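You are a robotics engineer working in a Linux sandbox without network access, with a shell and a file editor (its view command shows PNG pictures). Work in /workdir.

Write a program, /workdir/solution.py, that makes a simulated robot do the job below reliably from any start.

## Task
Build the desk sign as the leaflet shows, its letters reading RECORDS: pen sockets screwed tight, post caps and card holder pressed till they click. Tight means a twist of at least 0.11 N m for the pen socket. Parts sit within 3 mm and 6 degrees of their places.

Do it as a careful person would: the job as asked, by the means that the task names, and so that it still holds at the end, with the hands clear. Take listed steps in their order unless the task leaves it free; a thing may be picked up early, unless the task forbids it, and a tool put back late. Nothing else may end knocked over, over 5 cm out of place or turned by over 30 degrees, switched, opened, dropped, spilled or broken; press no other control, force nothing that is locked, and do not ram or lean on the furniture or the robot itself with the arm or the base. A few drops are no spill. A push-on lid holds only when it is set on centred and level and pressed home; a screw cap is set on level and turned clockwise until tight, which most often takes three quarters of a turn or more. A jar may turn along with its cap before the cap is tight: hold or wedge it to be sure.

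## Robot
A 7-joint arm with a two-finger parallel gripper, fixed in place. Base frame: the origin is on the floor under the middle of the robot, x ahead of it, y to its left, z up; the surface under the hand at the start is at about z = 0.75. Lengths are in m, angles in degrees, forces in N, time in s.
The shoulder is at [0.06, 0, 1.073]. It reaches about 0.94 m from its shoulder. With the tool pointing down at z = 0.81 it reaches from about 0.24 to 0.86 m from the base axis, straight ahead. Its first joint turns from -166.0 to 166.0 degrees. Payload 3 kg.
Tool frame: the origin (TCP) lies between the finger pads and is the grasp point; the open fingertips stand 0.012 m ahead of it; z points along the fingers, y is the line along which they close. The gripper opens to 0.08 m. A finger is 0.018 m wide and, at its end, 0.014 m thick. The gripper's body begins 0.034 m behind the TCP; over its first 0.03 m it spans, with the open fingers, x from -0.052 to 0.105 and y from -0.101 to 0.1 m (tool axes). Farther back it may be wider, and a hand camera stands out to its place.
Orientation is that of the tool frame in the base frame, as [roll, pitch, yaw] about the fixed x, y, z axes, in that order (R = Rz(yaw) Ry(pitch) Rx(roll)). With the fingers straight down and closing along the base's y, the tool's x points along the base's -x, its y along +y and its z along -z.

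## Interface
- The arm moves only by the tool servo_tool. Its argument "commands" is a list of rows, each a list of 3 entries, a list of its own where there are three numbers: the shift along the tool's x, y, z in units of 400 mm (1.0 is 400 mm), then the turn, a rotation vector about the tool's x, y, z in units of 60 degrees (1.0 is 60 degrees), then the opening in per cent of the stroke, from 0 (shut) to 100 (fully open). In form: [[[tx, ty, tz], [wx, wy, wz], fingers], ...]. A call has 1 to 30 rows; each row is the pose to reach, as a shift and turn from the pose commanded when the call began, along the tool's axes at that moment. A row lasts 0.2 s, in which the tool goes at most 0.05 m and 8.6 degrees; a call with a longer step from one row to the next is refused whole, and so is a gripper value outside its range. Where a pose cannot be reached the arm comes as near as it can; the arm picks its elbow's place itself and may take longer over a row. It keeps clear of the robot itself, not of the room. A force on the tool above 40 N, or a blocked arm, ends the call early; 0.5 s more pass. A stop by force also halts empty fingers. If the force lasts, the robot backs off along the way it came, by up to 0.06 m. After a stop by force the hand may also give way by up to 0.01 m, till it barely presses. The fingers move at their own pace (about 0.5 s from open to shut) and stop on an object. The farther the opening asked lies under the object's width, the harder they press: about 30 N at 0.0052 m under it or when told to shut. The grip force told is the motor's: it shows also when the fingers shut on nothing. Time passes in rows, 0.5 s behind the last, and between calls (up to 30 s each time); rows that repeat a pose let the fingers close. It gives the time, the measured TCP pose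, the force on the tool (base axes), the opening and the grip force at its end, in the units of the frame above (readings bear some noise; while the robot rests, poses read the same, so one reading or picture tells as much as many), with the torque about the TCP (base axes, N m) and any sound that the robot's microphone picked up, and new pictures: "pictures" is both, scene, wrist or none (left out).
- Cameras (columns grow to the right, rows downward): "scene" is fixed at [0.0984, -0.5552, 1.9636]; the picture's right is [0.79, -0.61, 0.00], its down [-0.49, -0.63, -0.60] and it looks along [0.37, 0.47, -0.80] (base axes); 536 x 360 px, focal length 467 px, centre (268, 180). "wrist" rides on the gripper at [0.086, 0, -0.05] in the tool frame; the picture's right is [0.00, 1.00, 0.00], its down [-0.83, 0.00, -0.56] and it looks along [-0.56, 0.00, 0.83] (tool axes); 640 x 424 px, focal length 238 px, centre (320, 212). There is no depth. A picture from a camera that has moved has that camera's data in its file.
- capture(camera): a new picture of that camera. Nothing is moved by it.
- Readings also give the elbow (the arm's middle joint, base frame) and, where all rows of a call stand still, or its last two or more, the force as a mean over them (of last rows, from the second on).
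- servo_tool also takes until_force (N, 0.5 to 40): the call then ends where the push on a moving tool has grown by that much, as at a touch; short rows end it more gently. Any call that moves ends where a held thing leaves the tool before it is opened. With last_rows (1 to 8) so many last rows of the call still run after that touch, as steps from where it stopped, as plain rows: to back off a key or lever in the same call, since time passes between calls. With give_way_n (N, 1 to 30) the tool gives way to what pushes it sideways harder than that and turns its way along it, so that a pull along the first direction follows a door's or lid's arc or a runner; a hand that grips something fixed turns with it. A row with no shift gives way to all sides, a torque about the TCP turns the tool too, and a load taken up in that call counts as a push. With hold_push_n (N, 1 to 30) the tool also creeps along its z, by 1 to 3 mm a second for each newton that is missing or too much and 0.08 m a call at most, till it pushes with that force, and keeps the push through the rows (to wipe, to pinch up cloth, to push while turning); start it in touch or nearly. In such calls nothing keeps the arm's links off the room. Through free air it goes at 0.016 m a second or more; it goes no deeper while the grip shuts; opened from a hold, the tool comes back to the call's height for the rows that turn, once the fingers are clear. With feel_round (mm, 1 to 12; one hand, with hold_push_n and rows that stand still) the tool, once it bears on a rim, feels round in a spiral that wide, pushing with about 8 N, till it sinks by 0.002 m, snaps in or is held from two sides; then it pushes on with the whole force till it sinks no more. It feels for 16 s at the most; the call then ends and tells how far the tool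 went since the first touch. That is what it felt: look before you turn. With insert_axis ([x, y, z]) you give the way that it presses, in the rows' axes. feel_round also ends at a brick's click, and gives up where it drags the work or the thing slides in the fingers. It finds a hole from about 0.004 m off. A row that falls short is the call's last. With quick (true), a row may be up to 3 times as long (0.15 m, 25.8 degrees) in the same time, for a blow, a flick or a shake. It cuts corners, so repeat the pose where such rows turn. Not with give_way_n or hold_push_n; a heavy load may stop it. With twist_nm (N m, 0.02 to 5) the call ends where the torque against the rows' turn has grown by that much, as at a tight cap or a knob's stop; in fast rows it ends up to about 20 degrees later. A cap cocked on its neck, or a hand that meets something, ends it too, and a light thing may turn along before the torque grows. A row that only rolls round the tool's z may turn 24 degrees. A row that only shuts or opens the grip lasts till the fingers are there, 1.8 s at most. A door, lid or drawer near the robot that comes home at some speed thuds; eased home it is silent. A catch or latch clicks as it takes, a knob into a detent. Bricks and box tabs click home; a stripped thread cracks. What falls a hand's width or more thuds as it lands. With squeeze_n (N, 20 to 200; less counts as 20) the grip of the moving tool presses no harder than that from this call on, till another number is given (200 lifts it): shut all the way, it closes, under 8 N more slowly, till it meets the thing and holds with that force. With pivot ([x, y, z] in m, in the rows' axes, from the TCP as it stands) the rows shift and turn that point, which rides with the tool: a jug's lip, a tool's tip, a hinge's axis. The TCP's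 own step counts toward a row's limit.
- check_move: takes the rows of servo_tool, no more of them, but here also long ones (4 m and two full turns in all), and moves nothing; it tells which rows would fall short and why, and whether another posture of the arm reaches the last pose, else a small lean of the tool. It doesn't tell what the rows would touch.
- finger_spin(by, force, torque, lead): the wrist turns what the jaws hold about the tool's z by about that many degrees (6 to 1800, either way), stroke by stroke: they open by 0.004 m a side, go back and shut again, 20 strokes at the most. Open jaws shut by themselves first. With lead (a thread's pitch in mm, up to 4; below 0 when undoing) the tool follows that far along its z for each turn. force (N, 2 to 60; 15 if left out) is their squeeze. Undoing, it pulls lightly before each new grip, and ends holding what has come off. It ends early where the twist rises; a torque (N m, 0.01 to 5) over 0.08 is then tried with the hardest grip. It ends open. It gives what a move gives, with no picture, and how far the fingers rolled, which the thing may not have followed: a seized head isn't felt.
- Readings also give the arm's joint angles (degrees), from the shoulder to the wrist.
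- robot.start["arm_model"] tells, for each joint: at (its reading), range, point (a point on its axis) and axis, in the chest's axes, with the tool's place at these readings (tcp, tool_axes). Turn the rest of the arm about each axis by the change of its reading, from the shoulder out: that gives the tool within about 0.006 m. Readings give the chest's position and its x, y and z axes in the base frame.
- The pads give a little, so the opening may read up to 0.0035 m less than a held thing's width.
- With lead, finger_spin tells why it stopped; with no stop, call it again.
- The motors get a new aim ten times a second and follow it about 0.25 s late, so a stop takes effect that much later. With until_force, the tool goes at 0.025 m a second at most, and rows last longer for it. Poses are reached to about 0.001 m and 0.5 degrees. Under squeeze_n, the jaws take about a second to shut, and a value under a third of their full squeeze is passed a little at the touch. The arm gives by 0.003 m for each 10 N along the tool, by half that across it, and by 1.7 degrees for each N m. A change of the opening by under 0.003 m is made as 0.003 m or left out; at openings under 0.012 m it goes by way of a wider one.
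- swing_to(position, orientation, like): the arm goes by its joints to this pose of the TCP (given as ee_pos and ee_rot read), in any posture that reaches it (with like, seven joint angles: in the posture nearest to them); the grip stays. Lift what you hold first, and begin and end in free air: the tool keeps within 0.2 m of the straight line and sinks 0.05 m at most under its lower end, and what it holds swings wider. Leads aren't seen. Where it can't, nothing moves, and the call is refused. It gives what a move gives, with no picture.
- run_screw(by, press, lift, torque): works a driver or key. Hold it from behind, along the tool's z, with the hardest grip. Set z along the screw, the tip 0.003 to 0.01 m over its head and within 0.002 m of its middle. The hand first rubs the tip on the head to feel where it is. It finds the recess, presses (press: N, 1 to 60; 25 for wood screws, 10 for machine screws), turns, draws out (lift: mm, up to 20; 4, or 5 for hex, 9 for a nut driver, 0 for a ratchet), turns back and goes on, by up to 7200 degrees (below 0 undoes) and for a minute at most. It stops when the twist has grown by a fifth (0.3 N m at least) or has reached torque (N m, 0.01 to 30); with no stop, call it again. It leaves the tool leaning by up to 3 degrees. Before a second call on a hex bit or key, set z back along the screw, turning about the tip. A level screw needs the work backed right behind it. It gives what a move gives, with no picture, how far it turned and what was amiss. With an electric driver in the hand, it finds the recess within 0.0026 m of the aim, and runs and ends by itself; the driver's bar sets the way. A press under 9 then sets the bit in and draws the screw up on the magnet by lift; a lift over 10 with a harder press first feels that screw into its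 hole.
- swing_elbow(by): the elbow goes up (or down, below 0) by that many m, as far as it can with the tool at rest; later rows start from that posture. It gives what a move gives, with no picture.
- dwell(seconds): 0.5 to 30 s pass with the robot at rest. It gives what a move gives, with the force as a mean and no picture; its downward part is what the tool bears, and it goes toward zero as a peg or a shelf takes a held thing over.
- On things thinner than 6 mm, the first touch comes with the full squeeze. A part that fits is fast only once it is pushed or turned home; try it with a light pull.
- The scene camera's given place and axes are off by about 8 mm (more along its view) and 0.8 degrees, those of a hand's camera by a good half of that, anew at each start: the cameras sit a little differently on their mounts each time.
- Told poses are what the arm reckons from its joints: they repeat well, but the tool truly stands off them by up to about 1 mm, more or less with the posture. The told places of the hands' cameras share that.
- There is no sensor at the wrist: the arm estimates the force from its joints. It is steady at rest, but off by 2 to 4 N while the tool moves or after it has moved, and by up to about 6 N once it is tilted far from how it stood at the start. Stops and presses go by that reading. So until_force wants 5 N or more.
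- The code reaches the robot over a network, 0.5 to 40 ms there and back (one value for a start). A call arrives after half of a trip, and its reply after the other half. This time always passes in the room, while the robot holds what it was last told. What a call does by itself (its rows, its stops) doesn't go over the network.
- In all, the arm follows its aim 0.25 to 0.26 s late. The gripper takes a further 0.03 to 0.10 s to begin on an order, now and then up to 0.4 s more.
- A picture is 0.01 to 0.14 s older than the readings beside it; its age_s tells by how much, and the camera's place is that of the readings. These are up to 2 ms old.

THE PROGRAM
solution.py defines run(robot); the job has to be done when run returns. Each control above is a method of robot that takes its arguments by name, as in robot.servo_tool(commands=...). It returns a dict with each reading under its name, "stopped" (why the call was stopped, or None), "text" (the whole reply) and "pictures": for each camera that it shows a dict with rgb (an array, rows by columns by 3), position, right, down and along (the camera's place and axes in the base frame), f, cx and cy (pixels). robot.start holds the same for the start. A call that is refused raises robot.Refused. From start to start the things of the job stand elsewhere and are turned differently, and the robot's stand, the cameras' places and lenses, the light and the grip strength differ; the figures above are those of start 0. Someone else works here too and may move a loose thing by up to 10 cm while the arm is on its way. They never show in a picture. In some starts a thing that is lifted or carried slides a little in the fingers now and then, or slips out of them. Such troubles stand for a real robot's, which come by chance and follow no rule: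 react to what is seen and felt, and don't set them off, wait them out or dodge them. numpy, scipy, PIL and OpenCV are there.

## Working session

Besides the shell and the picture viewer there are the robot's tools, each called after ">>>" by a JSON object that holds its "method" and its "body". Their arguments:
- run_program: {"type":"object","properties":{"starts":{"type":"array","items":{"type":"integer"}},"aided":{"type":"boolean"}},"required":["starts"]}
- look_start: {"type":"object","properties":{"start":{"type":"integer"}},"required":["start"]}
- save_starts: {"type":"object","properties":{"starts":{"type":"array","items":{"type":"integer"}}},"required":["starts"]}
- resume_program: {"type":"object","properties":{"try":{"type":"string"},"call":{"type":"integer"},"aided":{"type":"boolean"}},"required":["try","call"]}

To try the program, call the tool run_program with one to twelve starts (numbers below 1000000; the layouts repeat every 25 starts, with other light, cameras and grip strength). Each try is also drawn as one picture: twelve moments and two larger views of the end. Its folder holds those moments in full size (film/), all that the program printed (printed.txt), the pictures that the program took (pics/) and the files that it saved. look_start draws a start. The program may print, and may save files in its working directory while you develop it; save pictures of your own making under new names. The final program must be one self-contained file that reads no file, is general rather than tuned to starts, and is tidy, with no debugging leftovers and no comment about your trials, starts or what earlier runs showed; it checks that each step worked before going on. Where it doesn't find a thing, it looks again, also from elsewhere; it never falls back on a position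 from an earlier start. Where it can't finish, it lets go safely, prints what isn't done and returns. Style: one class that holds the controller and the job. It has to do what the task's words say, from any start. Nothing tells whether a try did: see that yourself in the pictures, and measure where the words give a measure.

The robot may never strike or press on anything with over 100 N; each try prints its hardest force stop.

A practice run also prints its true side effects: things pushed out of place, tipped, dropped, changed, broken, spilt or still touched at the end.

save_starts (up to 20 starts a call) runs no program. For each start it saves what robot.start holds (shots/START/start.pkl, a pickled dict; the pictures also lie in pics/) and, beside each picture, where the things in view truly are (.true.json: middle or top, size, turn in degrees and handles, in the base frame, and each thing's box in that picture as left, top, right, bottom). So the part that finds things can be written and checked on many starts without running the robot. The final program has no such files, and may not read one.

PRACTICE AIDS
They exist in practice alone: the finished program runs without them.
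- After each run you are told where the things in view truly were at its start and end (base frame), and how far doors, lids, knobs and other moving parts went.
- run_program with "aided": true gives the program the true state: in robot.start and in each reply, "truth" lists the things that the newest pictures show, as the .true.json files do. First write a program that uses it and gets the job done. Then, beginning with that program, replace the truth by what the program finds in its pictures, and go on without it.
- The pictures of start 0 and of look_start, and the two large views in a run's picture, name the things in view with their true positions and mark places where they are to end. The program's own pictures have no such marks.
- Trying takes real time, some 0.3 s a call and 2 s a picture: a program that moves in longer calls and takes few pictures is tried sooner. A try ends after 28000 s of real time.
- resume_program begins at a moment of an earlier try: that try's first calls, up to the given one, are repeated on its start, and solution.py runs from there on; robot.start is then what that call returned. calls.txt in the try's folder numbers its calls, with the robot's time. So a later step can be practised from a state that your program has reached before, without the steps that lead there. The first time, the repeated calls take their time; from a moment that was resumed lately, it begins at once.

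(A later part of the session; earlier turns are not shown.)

>>> {"method": "run_program", "body": {"starts": [26,32,37,39,41,42,43,44,45,46,60,65]}}

```text
start 26: the program ran to its end; ended at 117 s after 63 calls; force stops 0; side effects: sign socket0 is still touched; picture: runs/026_start26/film.png
truly, at the start (base frame, m): sign plinth middle [0.585, 0.01, 0.766], turned -90.0 degrees; letter block middle [0.759, 0.263, 0.763], turned 0.0 degrees; letter block middle [0.58, 0.335, 0.78], turned -90.0 degrees; letter block middle [0.426, 0.234, 0.772], turned 160.0 degrees; letter block middle [0.515, 0.425, 0.78], turned -90.0 degrees; letter block middle [0.58, 0.275, 0.78], turned -90.0 degrees; letter block middle [0.741, 0.355, 0.772], turned -154.0 degrees; letter block middle [0.515, 0.305, 0.78], turned -90.0 degrees; grooved post middle [0.648, 0.43, 0.802], turned -90.0 degrees; grooved post middle [0.648, 0.375, 0.802], turned -90.0 degrees; name plate middle [0.7, 0.335, 0.788], turned -90.0 degrees; red desk pen middle [0.684, -0.413, 0.834], turned -90.0 degrees; blue desk pen middle [0.685, -0.353, 0.834], turned -90.0 degrees; clip pot middle [0.514, -0.189, 0.781], turned -147.0 degrees; card pack middle [0.685, -0.25, 0.794], turned -90.0 degrees; violet inkpot middle [0.563, -0.347, 0.791], turned -48.0 degrees
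truly, at the end (base frame, m): sign plinth middle [0.585, 0.01, 0.766], turned -90.0 degrees; letter block middle [0.759, 0.263, 0.763], turned 0.0 degrees; letter block middle [0.58, 0.335, 0.78], turned -90.0 degrees; letter block middle [0.426, 0.234, 0.772], turned 160.0 degrees; letter block middle [0.515, 0.425, 0.78], turned -90.0 degrees; letter block middle [0.58, 0.275, 0.78], turned -90.0 degrees; letter block middle [0.741, 0.355, 0.772], turned -154.0 degrees; letter block middle [0.515, 0.305, 0.78], turned -90.0 degrees; grooved post middle [0.648, 0.43, 0.802], turned -90.0 degrees; grooved post middle [0.648, 0.375, 0.802], turned -90.0 degrees; name plate middle [0.7, 0.335, 0.788], turned -90.0 degrees; red desk pen middle [0.684, -0.413, 0.834], turned -90.0 degrees; blue desk pen middle [0.685, -0.353, 0.834], turned -90.0 degrees; clip pot middle [0.514, -0.189, 0.781], turned -147.0 degrees; card pack middle [0.685, -0.25, 0.794], turned -90.0 degrees; violet inkpot middle [0.563, -0.347, 0.791], turned -48.0 degrees
calls 63 cpu 36

start 32: the program ran to its end; ended at 112 s after 65 calls; force stops 0; side effects: sign socket1 is still touched; picture: runs/026_start32/film.png
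truly, at the start (base frame, m): sign plinth middle [0.585, 0.01, 0.766], turned -90.0 degrees; letter block middle [0.515, 0.365, 0.78], turned -90.0 degrees; letter block middle [0.58, 0.335, 0.78], turned -90.0 degrees; letter block middle [0.444, 0.287, 0.772], turned 11.0 degrees; letter block middle [0.515, 0.425, 0.78], turned -90.0 degrees; letter block middle [0.58, 0.275, 0.78], turned -90.0 degrees; letter block middle [0.58, 0.395, 0.78], turned -90.0 degrees; letter block middle [0.515, 0.305, 0.78], turned -90.0 degrees; grooved post middle [0.648, 0.43, 0.802], turned -90.0 degrees; grooved post middle [0.648, 0.375, 0.802], turned -90.0 degrees; name plate middle [0.7, 0.335, 0.788], turned -90.0 degrees; red desk pen middle [0.684, -0.413, 0.834], turned -90.0 degrees; blue desk pen middle [0.685, -0.353, 0.834], turned -90.0 degrees; clip pot middle [0.587, -0.41, 0.781], turned -51.0 degrees; card pack middle [0.685, -0.25, 0.794], turned -90.0 degrees; violet inkpot middle [0.542, -0.314, 0.791], turned 106.0 degrees
truly, at the end (base frame, m): sign plinth middle [0.585, 0.01, 0.766], turned -90.0 degrees; letter block middle [0.515, 0.365, 0.78], turned -90.0 degrees; letter block middle [0.58, 0.335, 0.78], turned -90.0 degrees; letter block middle [0.444, 0.287, 0.772], turned 11.0 degrees; letter block middle [0.515, 0.425, 0.78], turned -90.0 degrees; letter block middle [0.58, 0.275, 0.78], turned -90.0 degrees; letter block middle [0.58, 0.395, 0.78], turned -90.0 degrees; letter block middle [0.515, 0.305, 0.78], turned -90.0 degrees; grooved post middle [0.648, 0.43, 0.802], turned -90.0 degrees; grooved post middle [0.648, 0.375, 0.802], turned -90.0 degrees; name plate middle [0.7, 0.335, 0.788], turned -90.0 degrees; red desk pen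 middle [0.684, -0.413, 0.834], turned -90.0 degrees; blue desk pen middle [0.685, -0.353, 0.834], turned -90.0 degrees; clip pot middle [0.587, -0.41, 0.781], turned -51.0 degrees; card pack middle [0.685, -0.25, 0.794], turned -90.0 degrees; violet inkpot middle [0.542, -0.314, 0.791], turned 106.0 degrees
calls 65 cpu 31

start 37: the program ran to its end; ended at 147 s after 81 calls; force stops 0; side effects: sign socket0 is still touched; picture: runs/026_start37/film.png
truly, at the start (base frame, m): sign plinth middle [0.685, -0.04, 0.766], turned -90.0 degrees; letter block middle [0.615, 0.315, 0.78], turned -90.0 degrees; letter block middle [0.68, 0.285, 0.78], turned -90.0 degrees; letter block middle [0.512, 0.196, 0.772], turned -127.0 degrees; letter block middle [0.615, 0.375, 0.78], turned -90.0 degrees; letter block middle [0.68, 0.225, 0.78], turned -90.0 degrees; letter block middle [0.68, 0.345, 0.78], turned -90.0 degrees; letter block middle [0.615, 0.255, 0.78], turned -90.0 degrees; grooved post middle [0.748, 0.38, 0.802], turned -90.0 degrees; grooved post middle [0.748, 0.325, 0.802], turned -90.0 degrees; name plate middle [0.8, 0.285, 0.788], turned -90.0 degrees; red desk pen middle [0.778, -0.455, 0.834], turned -86.0 degrees; blue desk pen middle [0.774, -0.395, 0.834], turned -86.0 degrees; clip pot middle [0.649, -0.267, 0.781], turned 25.0 degrees; card pack middle [0.767, -0.292, 0.794], turned -86.0 degrees; violet inkpot middle [0.607, -0.403, 0.791], turned -158.0 degrees
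truly, at the end (base frame, m): sign plinth middle [0.685, -0.04, 0.766], turned -90.0 degrees; letter block middle [0.615, 0.315, 0.78], turned -90.0 degrees; letter block middle [0.68, 0.285, 0.78], turned -90.0 degrees; letter block middle [0.512, 0.196, 0.772], turned -127.0 degrees; letter block middle [0.68, 0.225, 0.78], turned -90.0 degrees; letter block middle [0.68, 0.345, 0.78], turned -90.0 degrees; letter block middle [0.615, 0.255, 0.78], turned -90.0 degrees; grooved post middle [0.748, 0.38, 0.802], turned -90.0 degrees; grooved post middle [0.748, 0.325, 0.802], turned -90.0 degrees; name plate middle [0.8, 0.285, 0.788], turned -90.0 degrees; red desk pen middle [0.616, -0.457, 0.834], turned -86.0 degrees; blue desk pen middle [0.611, -0.397, 0.834], turned -86.0 degrees; clip pot middle [0.482, -0.268, 0.781], turned 25.0 degrees; card pack middle [0.599, -0.293, 0.794], turned -86.0 degrees; violet inkpot middle [0.44, -0.404, 0.791], turned -158.0 degrees; post cap middle [0.75, 0.223, 0.771], turned 163.0 degrees
calls 81 cpu 30

start 39: the program ran to its end; ended at 174 s after 92 calls; force stops 0; side effects: sign socket1 is still touched; picture: runs/026_start39/film.png
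truly, at the start (base frame, m): sign plinth middle [0.635, 0.01, 0.766], turned -90.0 degrees; letter block middle [0.565, 0.365, 0.78], turned -90.0 degrees; letter block middle [0.63, 0.335, 0.78], turned -90.0 degrees; letter block middle [0.466, 0.235, 0.772], turned 102.0 degrees; letter block middle [0.565, 0.425, 0.78], turned -90.0 degrees; letter block middle [0.63, 0.275, 0.78], turned -90.0 degrees; letter block middle [0.793, 0.42, 0.772], turned -14.0 degrees; letter block middle [0.565, 0.305, 0.78], turned -90.0 degrees; grooved post middle [0.698, 0.43, 0.802], turned -90.0 degrees; grooved post middle [0.698, 0.375, 0.802], turned -90.0 degrees; name plate middle [0.75, 0.335, 0.788], turned -90.0 degrees; red desk pen middle [0.734, -0.413, 0.834], turned -90.0 degrees; blue desk pen middle [0.735, -0.353, 0.834], turned -90.0 degrees; clip pot middle [0.631, -0.275, 0.781], turned -13.0 degrees; card pack middle [0.735, -0.25, 0.794], turned -90.0 degrees; violet inkpot middle [0.567, -0.273, 0.791], turned 67.0 degrees
truly, at the end (base frame, m): sign plinth middle [0.635, 0.01, 0.766], turned -90.0 degrees; letter block middle [0.565, 0.365, 0.78], turned -90.0 degrees; letter block middle [0.63, 0.335, 0.78], turned -90.0 degrees; letter block middle [0.466, 0.235, 0.772], turned 102.0 degrees; letter block middle [0.565, 0.425, 0.78], turned -90.0 degrees; letter block middle [0.63, 0.275, 0.78], turned -90.0 degrees; letter block middle [0.793, 0.42, 0.772], turned -14.0 degrees; letter block middle [0.565, 0.305, 0.78], turned -90.0 degrees; grooved post middle [0.698, 0.43, 0.802], turned -90.0 degrees; grooved post middle [0.698, 0.375, 0.802], turned -90.0 degrees; name plate middle [0.75, 0.335, 0.788], turned -90.0 degrees; red desk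 pen middle [0.734, -0.413, 0.834], turned -90.0 degrees; blue desk pen middle [0.735, -0.353, 0.834], turned -90.0 degrees; clip pot middle [0.631, -0.275, 0.781], turned -13.0 degrees; card pack middle [0.735, -0.25, 0.794], turned -90.0 degrees; violet inkpot middle [0.567, -0.273, 0.791], turned 67.0 degrees
the fingers did not close on the pen socket; calls 92 cpu 44

start 41: the program ran to its end; ended at 114 s after 62 calls; force stops 0; side effects: sign socket1 is still touched; picture: runs/026_start41/film.png
truly, at the start (base frame, m): sign plinth middle [0.595, -0.042, 0.766], turned -94.0 degrees; letter block middle [0.58, 0.285, 0.78], turned -90.0 degrees; letter block middle [0.359, 0.188, 0.772], turned 73.0 degrees; letter block middle [0.739, 0.254, 0.772], turned 21.0 degrees; letter block middle [0.58, 0.225, 0.78], turned -90.0 degrees; letter block middle [0.58, 0.345, 0.78], turned -90.0 degrees; letter block middle [0.431, 0.239, 0.772], turned -71.0 degrees; grooved post middle [0.648, 0.38, 0.802], turned -90.0 degrees; grooved post middle [0.648, 0.325, 0.802], turned -90.0 degrees; name plate middle [0.7, 0.285, 0.788], turned -90.0 degrees; red desk pen middle [0.684, -0.463, 0.834], turned -90.0 degrees; blue desk pen middle [0.685, -0.403, 0.834], turned -90.0 degrees; clip pot middle [0.434, -0.46, 0.768], turned -93.0 degrees; card pack middle [0.685, -0.3, 0.794], turned -90.0 degrees; violet inkpot middle [0.486, -0.258, 0.791], turned 66.0 degrees; post cap middle [0.633, 0.284, 0.771], turned 70.0 degrees
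truly, at the end (base frame, m): sign plinth middle [0.595, -0.042, 0.766], turned -94.0 degrees; letter block middle [0.58, 0.285, 0.78], turned -90.0 degrees; letter block middle [0.359, 0.188, 0.772], turned 73.0 degrees; letter block middle [0.58, 0.225, 0.78], turned -90.0 degrees; letter block middle [0.58, 0.345, 0.78], turned -90.0 degrees; letter block middle [0.431, 0.239, 0.772], turned -71.0 degrees; red desk pen middle [0.684, -0.463, 0.834], turned -90.0 degrees; blue desk pen middle [0.685, -0.403, 0.834], turned -90.0 degrees; clip pot middle [0.434, -0.46, 0.768], turned -93.0 degrees; card pack middle [0.685, -0.3, 0.794], turned -90.0 degrees; post cap middle [0.618, 0.178, 0.771], turned -179.0 degrees; pen socket middle [0.603, -0.466, 0.775], turned 71.0 degrees; pen socket middle [0.346, -0.425, 0.776], turned 102.0 degrees; fittings board middle [0.6, -0.365, 0.775], turned -90.0 degrees; dusting cloth middle [0.633, -0.668, 0.833], its own corners [[0.761, -0.652, 0.825], [0.75, -0.637, 0.83], [0.752, -0.634, 0.836], [0.751, -0.66, 0.841]], 27% lying open; black-spined folder middle [0.716, -0.679, 0.804], turned -98.0 degrees
calls 62 cpu 30

start 42: the program ran to its end; ended at 128 s after 73 calls; force stops 0; side effects: sign socket1 is still touched; picture: runs/026_start42/film.png
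truly, at the start (base frame, m): sign plinth middle [0.635, 0.06, 0.766], turned -90.0 degrees; letter block middle [0.565, 0.415, 0.78], turned -90.0 degrees; letter block middle [0.799, 0.348, 0.772], turned -68.0 degrees; letter block middle [0.441, 0.287, 0.772], turned 156.0 degrees; letter block middle [0.565, 0.475, 0.78], turned -90.0 degrees; letter block middle [0.791, 0.391, 0.772], turned 94.0 degrees; letter block middle [0.63, 0.445, 0.78], turned -90.0 degrees; letter block middle [0.485, 0.306, 0.772], turned 4.0 degrees; grooved post middle [0.698, 0.48, 0.802], turned -90.0 degrees; grooved post middle [0.698, 0.425, 0.802], turned -90.0 degrees; name plate middle [0.75, 0.385, 0.788], turned -90.0 degrees; red desk pen middle [0.734, -0.363, 0.834], turned -90.0 degrees; blue desk pen middle [0.735, -0.303, 0.834], turned -90.0 degrees; clip pot middle [0.575, -0.36, 0.781], turned -90.0 degrees; card pack middle [0.735, -0.2, 0.794], turned -90.0 degrees; violet inkpot middle [0.623, -0.304, 0.791], turned 177.0 degrees
truly, at the end (base frame, m): sign plinth middle [0.635, 0.06, 0.766], turned -90.0 degrees; letter block middle [0.565, 0.415, 0.78], turned -90.0 degrees; letter block middle [0.799, 0.348, 0.772], turned -68.0 degrees; letter block middle [0.441, 0.287, 0.772], turned 156.0 degrees; letter block middle [0.565, 0.475, 0.78], turned -90.0 degrees; letter block middle [0.791, 0.391, 0.772], turned 94.0 degrees; letter block middle [0.63, 0.445, 0.78], turned -90.0 degrees; letter block middle [0.485, 0.306, 0.772], turned 4.0 degrees; grooved post middle [0.698, 0.48, 0.802], turned -90.0 degrees; grooved post middle [0.698, 0.425, 0.802], turned -90.0 degrees; name plate middle [0.75, 0.385, 0.788], turned -90.0 degrees; red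 desk pen middle [0.734, -0.363, 0.834], turned -90.0 degrees; blue desk pen middle [0.735, -0.303, 0.834], turned -90.0 degrees; clip pot middle [0.575, -0.36, 0.781], turned -90.0 degrees; card pack middle [0.735, -0.2, 0.794], turned -90.0 degrees; violet inkpot middle [0.623, -0.304, 0.791], turned 177.0 degrees
calls 73 cpu 28

start 43: the program ran to its end; ended at 123 s after 70 calls; force stops 0; side effects: sign socket1 is still touched; picture: runs/026_start43/film.png
truly, at the start (base frame, m): sign plinth middle [0.635, -0.04, 0.766], turned -90.0 degrees; letter block middle [0.565, 0.315, 0.78], turned -90.0 degrees; letter block middle [0.63, 0.285, 0.78], turned -90.0 degrees; letter block middle [0.565, 0.195, 0.78], turned -90.0 degrees; letter block middle [0.565, 0.375, 0.78], turned -90.0 degrees; letter block middle [0.812, 0.387, 0.758], turned -66.0 degrees; letter block middle [0.63, 0.345, 0.78], turned -90.0 degrees; letter block middle [0.365, 0.191, 0.772], turned 116.0 degrees; grooved post middle [0.698, 0.38, 0.802], turned -90.0 degrees; grooved post middle [0.698, 0.325, 0.802], turned -90.0 degrees; name plate middle [0.75, 0.285, 0.788], turned -90.0 degrees; red desk pen middle [0.734, -0.463, 0.834], turned -90.0 degrees; blue desk pen middle [0.735, -0.403, 0.834], turned -90.0 degrees; clip pot middle [0.535, -0.451, 0.781], turned 78.0 degrees; card pack middle [0.735, -0.3, 0.794], turned -90.0 degrees; violet inkpot middle [0.611, -0.373, 0.791], turned 175.0 degrees
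truly, at the end (base frame, m): sign plinth middle [0.635, -0.04, 0.766], turned -90.0 degrees; letter block middle [0.63, 0.285, 0.78], turned -90.0 degrees; letter block middle [0.812, 0.387, 0.758], turned -66.0 degrees; letter block middle [0.63, 0.345, 0.78], turned -90.0 degrees; letter block middle [0.365, 0.191, 0.772], turned 116.0 degrees; grooved post middle [0.698, 0.38, 0.802], turned -90.0 degrees; grooved post middle [0.698, 0.325, 0.802], turned -90.0 degrees; name plate middle [0.75, 0.285, 0.788], turned -90.0 degrees; red desk pen middle [0.734, -0.463, 0.834], turned -90.0 degrees; blue desk pen middle [0.735, -0.403, 0.834], turned -90.0 degrees; clip pot middle [0.535, -0.451, 0.781], turned 78.0 degrees; card pack middle [0.735, -0.3, 0.794], turned -90.0 degrees; violet inkpot middle [0.611, -0.373, 0.791], turned 175.0 degrees; post cap middle [0.795, 0.29, 0.757], turned 136.0 degrees; post cap middle [0.756, 0.169, 0.771], turned 152.0 degrees; pen socket middle [0.814, -0.46, 0.761], turned -179.0 degrees
calls 70 cpu 23

start 44: the program ran to its end; ended at 133 s after 70 calls; force stops 0; side effects: sign ink is still touched; picture: runs/026_start44/film.png
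truly, at the start (base frame, m): sign plinth middle [0.635, -0.09, 0.766], turned -90.0 degrees; letter block middle [0.565, 0.265, 0.78], turned -90.0 degrees; letter block middle [0.63, 0.235, 0.78], turned -90.0 degrees; letter block middle [0.565, 0.145, 0.78], turned -90.0 degrees; letter block middle [0.565, 0.325, 0.78], turned -90.0 degrees; letter block middle [0.798, 0.231, 0.772], turned -172.0 degrees; letter block middle [0.63, 0.295, 0.78], turned -90.0 degrees; letter block middle [0.449, 0.128, 0.772], turned 28.0 degrees; grooved post middle [0.698, 0.33, 0.802], turned -90.0 degrees; grooved post middle [0.698, 0.275, 0.802], turned -90.0 degrees; name plate middle [0.75, 0.235, 0.788], turned -90.0 degrees; red desk pen middle [0.734, -0.513, 0.834], turned -90.0 degrees; blue desk pen middle [0.735, -0.453, 0.834], turned -90.0 degrees; clip pot middle [0.58, -0.429, 0.781], turned -31.0 degrees; card pack middle [0.735, -0.35, 0.794], turned -90.0 degrees; violet inkpot middle [0.498, -0.405, 0.765], turned -33.0 degrees
truly, at the end (base frame, m): sign plinth middle [0.635, -0.09, 0.766], turned -90.0 degrees; letter block middle [0.565, 0.265, 0.78], turned -90.0 degrees; letter block middle [0.63, 0.235, 0.78], turned -90.0 degrees; letter block middle [0.565, 0.325, 0.78], turned -90.0 degrees; letter block middle [0.798, 0.231, 0.772], turned -172.0 degrees; letter block middle [0.63, 0.295, 0.78], turned -90.0 degrees; grooved post middle [0.698, 0.33, 0.802], turned -90.0 degrees; grooved post middle [0.698, 0.275, 0.802], turned -90.0 degrees; name plate middle [0.75, 0.235, 0.788], turned -90.0 degrees; red desk pen middle [0.734, -0.513, 0.834], turned -90.0 degrees; blue desk pen middle [0.735, -0.453, 0.834], turned -90.0 degrees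; clip pot middle [0.58, -0.429, 0.781], turned -31.0 degrees; card pack middle [0.735, -0.35, 0.794], turned -90.0 degrees; violet inkpot middle [0.455, -0.21, 0.78], turned 6.0 degrees; post cap middle [0.686, 0.233, 0.771], turned 135.0 degrees; post cap middle [0.682, 0.111, 0.771], turned 76.0 degrees
calls 70 cpu 33

start 45: the program ran to its end; ended at 123 s after 66 calls; force stops 0; side effects: sign socket1 is still touched; picture: runs/026_start45/film.png
truly, at the start (base frame, m): sign plinth middle [0.589, 0.005, 0.766], turned -89.0 degrees; letter block middle [0.515, 0.365, 0.78], turned -90.0 degrees; letter block middle [0.58, 0.335, 0.78], turned -90.0 degrees; letter block middle [0.439, 0.305, 0.772], turned -163.0 degrees; letter block middle [0.515, 0.425, 0.78], turned -90.0 degrees; letter block middle [0.738, 0.363, 0.772], turned -24.0 degrees; letter block middle [0.58, 0.395, 0.78], turned -90.0 degrees; letter block middle [0.356, 0.224, 0.772], turned -3.0 degrees; grooved post middle [0.648, 0.43, 0.802], turned -90.0 degrees; grooved post middle [0.648, 0.375, 0.802], turned -90.0 degrees; name plate middle [0.7, 0.335, 0.788], turned -90.0 degrees; red desk pen middle [0.684, -0.413, 0.834], turned -90.0 degrees; blue desk pen middle [0.685, -0.353, 0.834], turned -90.0 degrees; clip pot middle [0.489, -0.302, 0.781], turned -8.0 degrees; card pack middle [0.685, -0.25, 0.794], turned -90.0 degrees; violet inkpot middle [0.549, -0.364, 0.791], turned 88.0 degrees
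truly, at the end (base frame, m): sign plinth middle [0.589, 0.005, 0.766], turned -89.0 degrees; letter block middle [0.439, 0.305, 0.772], turned -163.0 degrees; letter block middle [0.738, 0.363, 0.772], turned -24.0 degrees; letter block middle [0.356, 0.224, 0.772], turned -3.0 degrees; name plate middle [0.7, 0.335, 0.788], turned -90.0 degrees; red desk pen middle [0.684, -0.413, 0.834], turned -90.0 degrees; blue desk pen middle [0.685, -0.353, 0.834], turned -90.0 degrees; clip pot middle [0.489, -0.302, 0.781], turned -8.0 degrees; card pack middle [0.685, -0.25, 0.794], turned -90.0 degrees; violet inkpot middle [0.549, -0.364, 0.791], turned 88.0 degrees; pen socket middle [0.765, -0.244, 0.761], turned -83.0 degrees; pen socket middle [0.378, -0.4, 0.775], turned -134.0 degrees; card holder middle [0.481, -0.227, 0.781], turned 63.0 degrees; cleaning drawer middle [0.363, -0.55, 0.637], slid to 0.0 (shut 0.0, open 0.27); fittings board middle [0.6, -0.315, 0.775], turned -90.0 degrees; dusting cloth middle [0.633, -0.618, 0.833], its own corners [[0.761, -0.602, 0.825], [0.75, -0.587, 0.83], [0.752, -0.584, 0.836], [0.751, -0.61, 0.841]], 27% lying open
truly, parts that move: cleaning drawer slides from 0 (shut) to 270 (open) mm: 0 at the start, 0 to 0 on the way, 0 at the end
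calls 66 cpu 33

start 46: the program ran to its end; ended at 116 s after 66 calls; force stops 0; side effects: sign ink is still touched; picture: runs/026_start46/film.png
truly, at the start (base frame, m): sign plinth middle [0.635, 0.06, 0.766], turned -90.0 degrees; letter block middle [0.565, 0.415, 0.78], turned -90.0 degrees; letter block middle [0.783, 0.378, 0.772], turned -96.0 degrees; letter block middle [0.487, 0.347, 0.772], turned -7.0 degrees; letter block middle [0.565, 0.475, 0.78], turned -90.0 degrees; letter block middle [0.63, 0.325, 0.78], turned -90.0 degrees; letter block middle [0.63, 0.445, 0.78], turned -90.0 degrees; letter block middle [0.449, 0.285, 0.772], turned -46.0 degrees; grooved post middle [0.698, 0.48, 0.802], turned -90.0 degrees; grooved post middle [0.698, 0.425, 0.802], turned -90.0 degrees; name plate middle [0.75, 0.385, 0.788], turned -90.0 degrees; red desk pen middle [0.734, -0.363, 0.834], turned -90.0 degrees; blue desk pen middle [0.735, -0.303, 0.834], turned -90.0 degrees; clip pot middle [0.633, -0.294, 0.781], turned 140.0 degrees; card pack middle [0.735, -0.2, 0.794], turned -90.0 degrees; violet inkpot middle [0.487, -0.242, 0.765], turned 16.0 degrees
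truly, at the end (base frame, m): sign plinth middle [0.635, 0.06, 0.766], turned -90.0 degrees; letter block middle [0.565, 0.415, 0.78], turned -90.0 degrees; letter block middle [0.783, 0.378, 0.772], turned -96.0 degrees; letter block middle [0.487, 0.347, 0.772], turned -7.0 degrees; letter block middle [0.565, 0.475, 0.78], turned -90.0 degrees; letter block middle [0.63, 0.325, 0.78], turned -90.0 degrees; letter block middle [0.63, 0.445, 0.78], turned -90.0 degrees; letter block middle [0.449, 0.285, 0.772], turned -46.0 degrees; grooved post middle [0.698, 0.48, 0.802], turned -90.0 degrees; grooved post middle [0.698, 0.425, 0.802], turned -90.0 degrees; name plate middle [0.75, 0.385, 0.788], turned -90.0 degrees; red desk pen middle [0.734, -0.363, 0.834], turned -90.0 degrees; blue desk pen middle [0.735, -0.303, 0.834], turned -90.0 degrees; clip pot middle [0.633, -0.294, 0.781], turned 140.0 degrees; card pack middle [0.735, -0.2, 0.794], turned -90.0 degrees; violet inkpot middle [0.455, 0.18, 0.78], turned 10.0 degrees
calls 66 cpu 31

start 60: the program ran to its end; ended at 175 s after 103 calls; force stops 0; side effects: sign socket0 is still touched; picture: runs/026_start60/film.png
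truly, at the start (base frame, m): sign plinth middle [0.635, -0.14, 0.766], turned -90.0 degrees; letter block middle [0.565, 0.215, 0.78], turned -90.0 degrees; letter block middle [0.63, 0.185, 0.78], turned -90.0 degrees; letter block middle [0.516, 0.127, 0.772], turned 102.0 degrees; letter block middle [0.789, 0.277, 0.772], turned -133.0 degrees; letter block middle [0.63, 0.125, 0.78], turned -90.0 degrees; letter block middle [0.789, 0.204, 0.772], turned 30.0 degrees; letter block middle [0.368, 0.106, 0.772], turned 65.0 degrees; grooved post middle [0.698, 0.28, 0.802], turned -90.0 degrees; grooved post middle [0.698, 0.225, 0.802], turned -90.0 degrees; name plate middle [0.75, 0.185, 0.788], turned -90.0 degrees; red desk pen middle [0.734, -0.563, 0.834], turned -90.0 degrees; blue desk pen middle [0.735, -0.503, 0.834], turned -90.0 degrees; clip pot middle [0.575, -0.56, 0.781], turned -90.0 degrees; card pack middle [0.735, -0.4, 0.794], turned -90.0 degrees; violet inkpot middle [0.633, -0.551, 0.791], turned -168.0 degrees
truly, at the end (base frame, m): sign plinth middle [0.635, -0.14, 0.766], turned -90.0 degrees; letter block middle [0.565, 0.215, 0.78], turned -90.0 degrees; letter block middle [0.63, 0.185, 0.78], turned -90.0 degrees; letter block middle [0.516, 0.127, 0.772], turned 102.0 degrees; letter block middle [0.789, 0.277, 0.772], turned -133.0 degrees; letter block middle [0.63, 0.125, 0.78], turned -90.0 degrees; letter block middle [0.789, 0.204, 0.772], turned 30.0 degrees; letter block middle [0.368, 0.106, 0.772], turned 65.0 degrees; grooved post middle [0.698, 0.28, 0.802], turned -90.0 degrees; grooved post middle [0.698, 0.225, 0.802], turned -90.0 degrees; name plate middle [0.75, 0.185, 0.788], turned -90.0 degrees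; red desk pen middle [0.62, -0.564, 0.834], turned -90.0 degrees; blue desk pen middle [0.621, -0.504, 0.834], turned -90.0 degrees; card pack middle [0.617, -0.401, 0.794], turned -90.0 degrees; violet inkpot middle [0.514, -0.552, 0.791], turned -169.0 degrees; post cap middle [0.691, 0.131, 0.771], turned -134.0 degrees
there is no room to take the pen socket; there is no room to take the pen socket; calls 103 cpu 36

start 65: the program ran to its end; ended at 168 s after 81 calls; force stops 0; side effects: sign socket1 is still touched; picture: runs/026_start65/film.png
truly, at the start (base frame, m): sign plinth middle [0.641, -0.095, 0.766], turned -90.0 degrees; letter block middle [0.565, 0.265, 0.78], turned -90.0 degrees; letter block middle [0.63, 0.235, 0.78], turned -90.0 degrees; letter block middle [0.565, 0.145, 0.78], turned -90.0 degrees; letter block middle [0.565, 0.325, 0.78], turned -90.0 degrees; letter block middle [0.63, 0.175, 0.78], turned -90.0 degrees; letter block middle [0.791, 0.206, 0.772], turned 146.0 degrees; letter block middle [0.511, 0.191, 0.772], turned 7.0 degrees; grooved post middle [0.698, 0.33, 0.802], turned -90.0 degrees; grooved post middle [0.698, 0.275, 0.802], turned -90.0 degrees; name plate middle [0.75, 0.235, 0.788], turned -90.0 degrees; red desk pen middle [0.726, -0.514, 0.834], turned -88.0 degrees; blue desk pen middle [0.724, -0.454, 0.834], turned -88.0 degrees; clip pot middle [0.556, -0.487, 0.781], turned 87.0 degrees; card pack middle [0.72, -0.351, 0.794], turned -88.0 degrees; violet inkpot middle [0.571, -0.403, 0.791], turned -19.0 degrees
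truly, at the end (base frame, m): sign plinth middle [0.641, -0.095, 0.766], turned -90.0 degrees; letter block middle [0.63, 0.235, 0.78], turned -90.0 degrees; letter block middle [0.565, 0.325, 0.78], turned -90.0 degrees; letter block middle [0.63, 0.175, 0.78], turned -90.0 degrees; letter block middle [0.791, 0.206, 0.772], turned 146.0 degrees; grooved post middle [0.698, 0.33, 0.802], turned -90.0 degrees; grooved post middle [0.698, 0.275, 0.802], turned -90.0 degrees; name plate middle [0.75, 0.235, 0.788], turned -90.0 degrees; red desk pen middle [0.564, -0.519, 0.834], turned -88.0 degrees; blue desk pen middle [0.561, -0.46, 0.834], turned -88.0 degrees; clip pot middle [0.389, -0.489, 0.781], turned 87.0 degrees; card pack middle [0.553, -0.354, 0.794], turned -88.0 degrees; violet inkpot middle [0.404, -0.405, 0.791], turned -19.0 degrees; post cap middle [0.633, 0.123, 0.771], turned 17.0 degrees; post cap middle [0.659, 0.286, 0.771], turned 5.0 degrees; pen socket middle [0.839, -0.317, 0.761], turned -50.0 degrees
calls 81 cpu 43
```

```bash
cd /workdir && tail -22 runs/026_start26/log.txt | cut -c1-200; grep -E "STEP|TAKE|SLIDE|PRINT|refit|#" runs/026_start60/log.txt | cut -c1-190 | head -40;  grep -B8 PRINT runs/026_start39/log.txt | cut -c1-190
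```

```text
                           ~~~~^^^^^^^^^^
  File "solution.py", line 2247, in work_on
    s.keep(); log('STEP', s.n(), SEATS.index(seat), seat.kind.name, seat.label); return super().work_on(seat)
                                                                                        ~~~~~~~~~~~~~~~^^^^^^
  File "solution.py", line 2081, in work_on
    self.handle(thing, seat)
    ~~~~~~~~~~~^^^^^^^^^^^^^
  File "solution.py", line 2069, in handle
    self.put_aside(move.then, 400 if seat else 120)
    ~~~~~~~~~~~~~~^^^^^^^^^^^^^^^^^^^^^^^^^^^^^^^^^
  File "solution.py", line 1915, in put_aside
    self.check_hold(self.snap())
    ~~~~~~~~~~~~~~~^^^^^^^^^^^^^
  File "solution.py", line 2267, in check_hold
    T = s.held.T; super().check_hold(view); s.tr(s.held.kind.name, s.held.T); log('   hold', s.n(), '%.2f' % s.held.score, delta(T, s.held.T, s.held.kind.centre, s.tool[:3, :3]))
                  ~~~~~~~~~~~~~~~~~~^^^^^^
  File "solution.py", line 1824, in check_hold
    for sag in (0, 12, 24, 36, -12) * (thing.score < 0.8):
               ~~~~~~~~~~~~~~~~~~~~~^~~~~~~~~~~~~~~~~~~~~
TypeError: can't multiply sequence by non-int of type 'numpy.bool'

calls 63 cpu 36
SURVEY #49 plinth [ 0.6355 -0.1402  0.75  ] -89.92 d pack:0.87 ue pen:0.84 ed pen:0.83 letter:0.83  plate:0.78 letter:0.78 letter:0.74 post:0.73 post:0.73 letter:0.89 letter:0.83 ip pot:0.81
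STEP #49 0 pen socket  
   refit #52 pen socket 0.69 (262.7 171.0 10.9 | 90.0 0.0 -150.8) [-1.2 -0.3 -0.0 | -0.0 -0.0 0.2] [ 0.1 -0.6]
  SLIDE #52 tray (325.3 14.4 -0.0 | 0.0 -0.0 -0.1) by [  -0. -120.    0.] tool (305.3 -5.6 26.0 | -180.0 0.0 -120.1) cost 29.7
     #56 servo_ until_for=5 z 26.7 F [0.0, 0.7, 1.7] gap 80.0 row 18: touch 
     #57 servo_ hold_push=22 z 26.8 F [-7.9, 6.0, 22.4] gap 79.6  
     #58 servo_ hold_push=22 z 26.7 F [6.8, -0.9, 21.2] gap 79.6  
   follow #62 tray 0.70 [0.2 1.8 -0.0 | 0.0 -0.0 0.0]
STEP #62 0 pen socket  
  FORGET #62 pen socket (199.4 162.4 10.9 | 90.0 0.0 112.5)
PRINT there is no room to take the pen socket
STEP #64 0 pen socket  
  FORGET #64 pen socket (262.7 171.0 10.9 | 90.0 0.0 -150.8)
PRINT there is no room to take the pen socket
STEP #66 0 pen socket  
   follow #75 plinth 0.49 [0.4 -0.7 0.0 | -0.0 0.0 -0.1]
   follow #75 tray 0.00 [0.0 0.0 0.0 | 0.0 0.0 0.0]
   follow #75 tray 0.64 [0.5 0.5 -0.0 | -0.0 0.0 0.1]
  FOUND #75 pen socket 0.74 (263.7 170.9 10.9 | 90.0 0.0 -150.6)
  FOUND #75 pen socket 0.64 (199.4 161.8 10.9 | 90.0 0.0 113.2)
  SEEK #75 pen socket 2 -> 0
   refit #77 pen socket 0.74 (263.7 170.8 10.9 | 90.0 0.0 -150.7) [-0.0 -0.1 -0.0 | -0.0 -0.0 -0.1] [ 0.  -0.1]
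   refit #82 pen socket 0.65 (263.3 171.5 10.9 | 90.0 0.0 -151.3) [-0.2 0.8 0.0 | 0.0 0.0 -0.6] [ 0.7 -0.7]
  SLIDE #82 pen socket (263.3 171.5 10.9 | 90.0 0.0 -151.3) by [ 19. -35.   0.] tool (255.4 186.0 36.8 | -180.0 35.0 -75.1) cost 20.4
   refit #84 pen socket 0.52 (263.0 171.8 10.9 | 90.0 0.0 -151.6) [-0.1 0.3 -0.0 | -0.0 -0.0 -0.4] [ 0.8 -1.3]
     #86 servo_ until_for=5 z 38.4 F [1.6, -0.3, 1.7] gap 0.0 row 20: touch 
     #87 servo_ hold_push=7 z 38.2 F [1.6, -0.5, 6.9] gap 0.0  
     #88 servo_ hold_push=7 z 38.3 F [1.9, 0.2, 7.9] gap 0.0  
   refit #91 pen socket 0.66 (280.5 139.1 10.9 | 90.0 0.0 -150.6) [-2.2 2.2 -0.0 | -0.0 -0.0 1.0] [ 1.  -1.9]
STEP #91 0 pen socket  
  TAKE #91 pen socket   (280.5 139.1 10.9 | 90.0 0.0 -150.6) tool (275.5 147.8 21.3 | -180.0 30.0 -60.6) open 28 cost 13.2 aside cpu 35
   refit #93 pen socket 0.46 (279.7 139.8 10.9 | 90.0 0.0 -151.3) [-0.5 0.9 0.0 | 0.0 0.0 -0.7] [ 1.1 -2.5]
     #95 servo_ until_for=9 z 21.4 F [1.0, 0.5, 2.6] gap 36.0  
   refit #96 pen socket 0.40 (279.8 139.8 10.9 | 90.0 0.0 -150.6) [-0.1 -0.2 -0.0 | -0.0 -0.0 0.7] [ 1.1 -3.3]
     #102 servo_ until_for=9 z 35.3 F [1.1, -1.6, -1.4] gap 22.4  
    s.keep(); log('STEP', s.n(), SEATS.index(seat), seat.kind.name, seat.label); return super().work_on(seat)
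SURVEY #56 plinth [0.6356 0.0093 0.75  ] -90.0  plate:0.84 d pack:0.82 ue pen:0.74 letter:0.73 post:0.72 post:0.68 letter:0.67 ed pen:0.66 letter:0.62 letter:0.52 letter:0.48 st cap:0.75 st 
STEP #56 0 pen socket  
   refit #59 pen socket 0.57 (372.7 32.3 24.9 | -90.0 0.0 145.9) [0.9 0.5 0.0 | 0.0 -0.0 -1.5] [ 0.3 -0.3]
  TAKE #59 pen socket   (372.7 32.3 24.9 | -90.0 0.0 145.9) tool (358.1 10.8 32.6 | 180.0 -15.0 55.9) open 28 cost 11.2 aside cpu 32
   refit #63 pen socket 0.56 (372.0 30.8 24.9 | -90.0 0.0 146.2) [-0.6 -1.6 0.0 | -0.0 0.0 0.3] [ 0.9 -0.6]
     #65 servo_ until_for=9 z 32.1 F [-0.2, -0.4, 1.7] gap 32.0  
   refit #66 pen socket 0.09 (372.0 30.8 24.9 | -90.0 0.0 146.2) [0.0 0.0 0.0 | 0.0 0.0 0.0] [ 0.9 -0.6]
  FORGET #67 pen socket (372.0 30.8 24.9 | -90.0 0.0 146.2)
PRINT the fingers did not close on the pen socket
```

```bash
cd /workdir && python dev/rv.py 026_start39 half=70 size=400 cols=3 59 63 66; sed -n 9,24p runs/026_start39/log.txt | cut -c1-170
```

```text
PRINT the fingers did not close on the pen socket
STEP #69 0 pen socket  
   follow #77 plinth 0.36 [-0.2 -0.9 -0.0 | -0.0 -0.0 0.3]
   follow #77 tray 0.00 [0.0 0.0 0.0 | 0.0 0.0 0.0]
   follow #77 tray 0.72 [0.3 -0.3 -0.0 | -0.0 -0.0 0.0]
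  FOUND #77 pen socket 0.73 (382.2 31.7 24.9 | 90.0 0.0 148.9)
  SEEK #77 pen socket 1 -> 0
   refit #80 pen socket 0.61 (407.5 73.3 24.9 | -90.0 0.0 149.4) [0.6 0.4 -0.0 | 0.0 -0.0 0.4] [ 0.2 -0.3]
  TAKE #80 pen socket   (407.5 73.3 24.9 | -90.0 0.0 149.4) tool (385.5 36.2 36.5 | -180.0 15.0 -120.6) open 28 cost 14.6 aside cpu 43
   refit #82 pen socket 0.44 (407.1 73.9 24.9 | -90.0 0.0 149.9) [-0.2 0.5 -0.0 | 0.0 -0.0 0.6] [ 0.4 -0.9]
     #84 servo_ until_for=9 z 35.4 F [0.1, -1.3, 1.6] gap 36.3  
   refit #85 pen socket 0.53 (407.9 74.9 24.9 | -90.0 0.0 148.8) [0.4 1.2 0.0 | -0.0 0.0 -1.1] [ 0.3 -1.7]
     #91 servo_ until_for=9 z 37.6 F [-0.8, -1.7, 2.4] gap 21.5  
ne 2193, in run
    self.build()
    ~~~~~~~~~~^^
```

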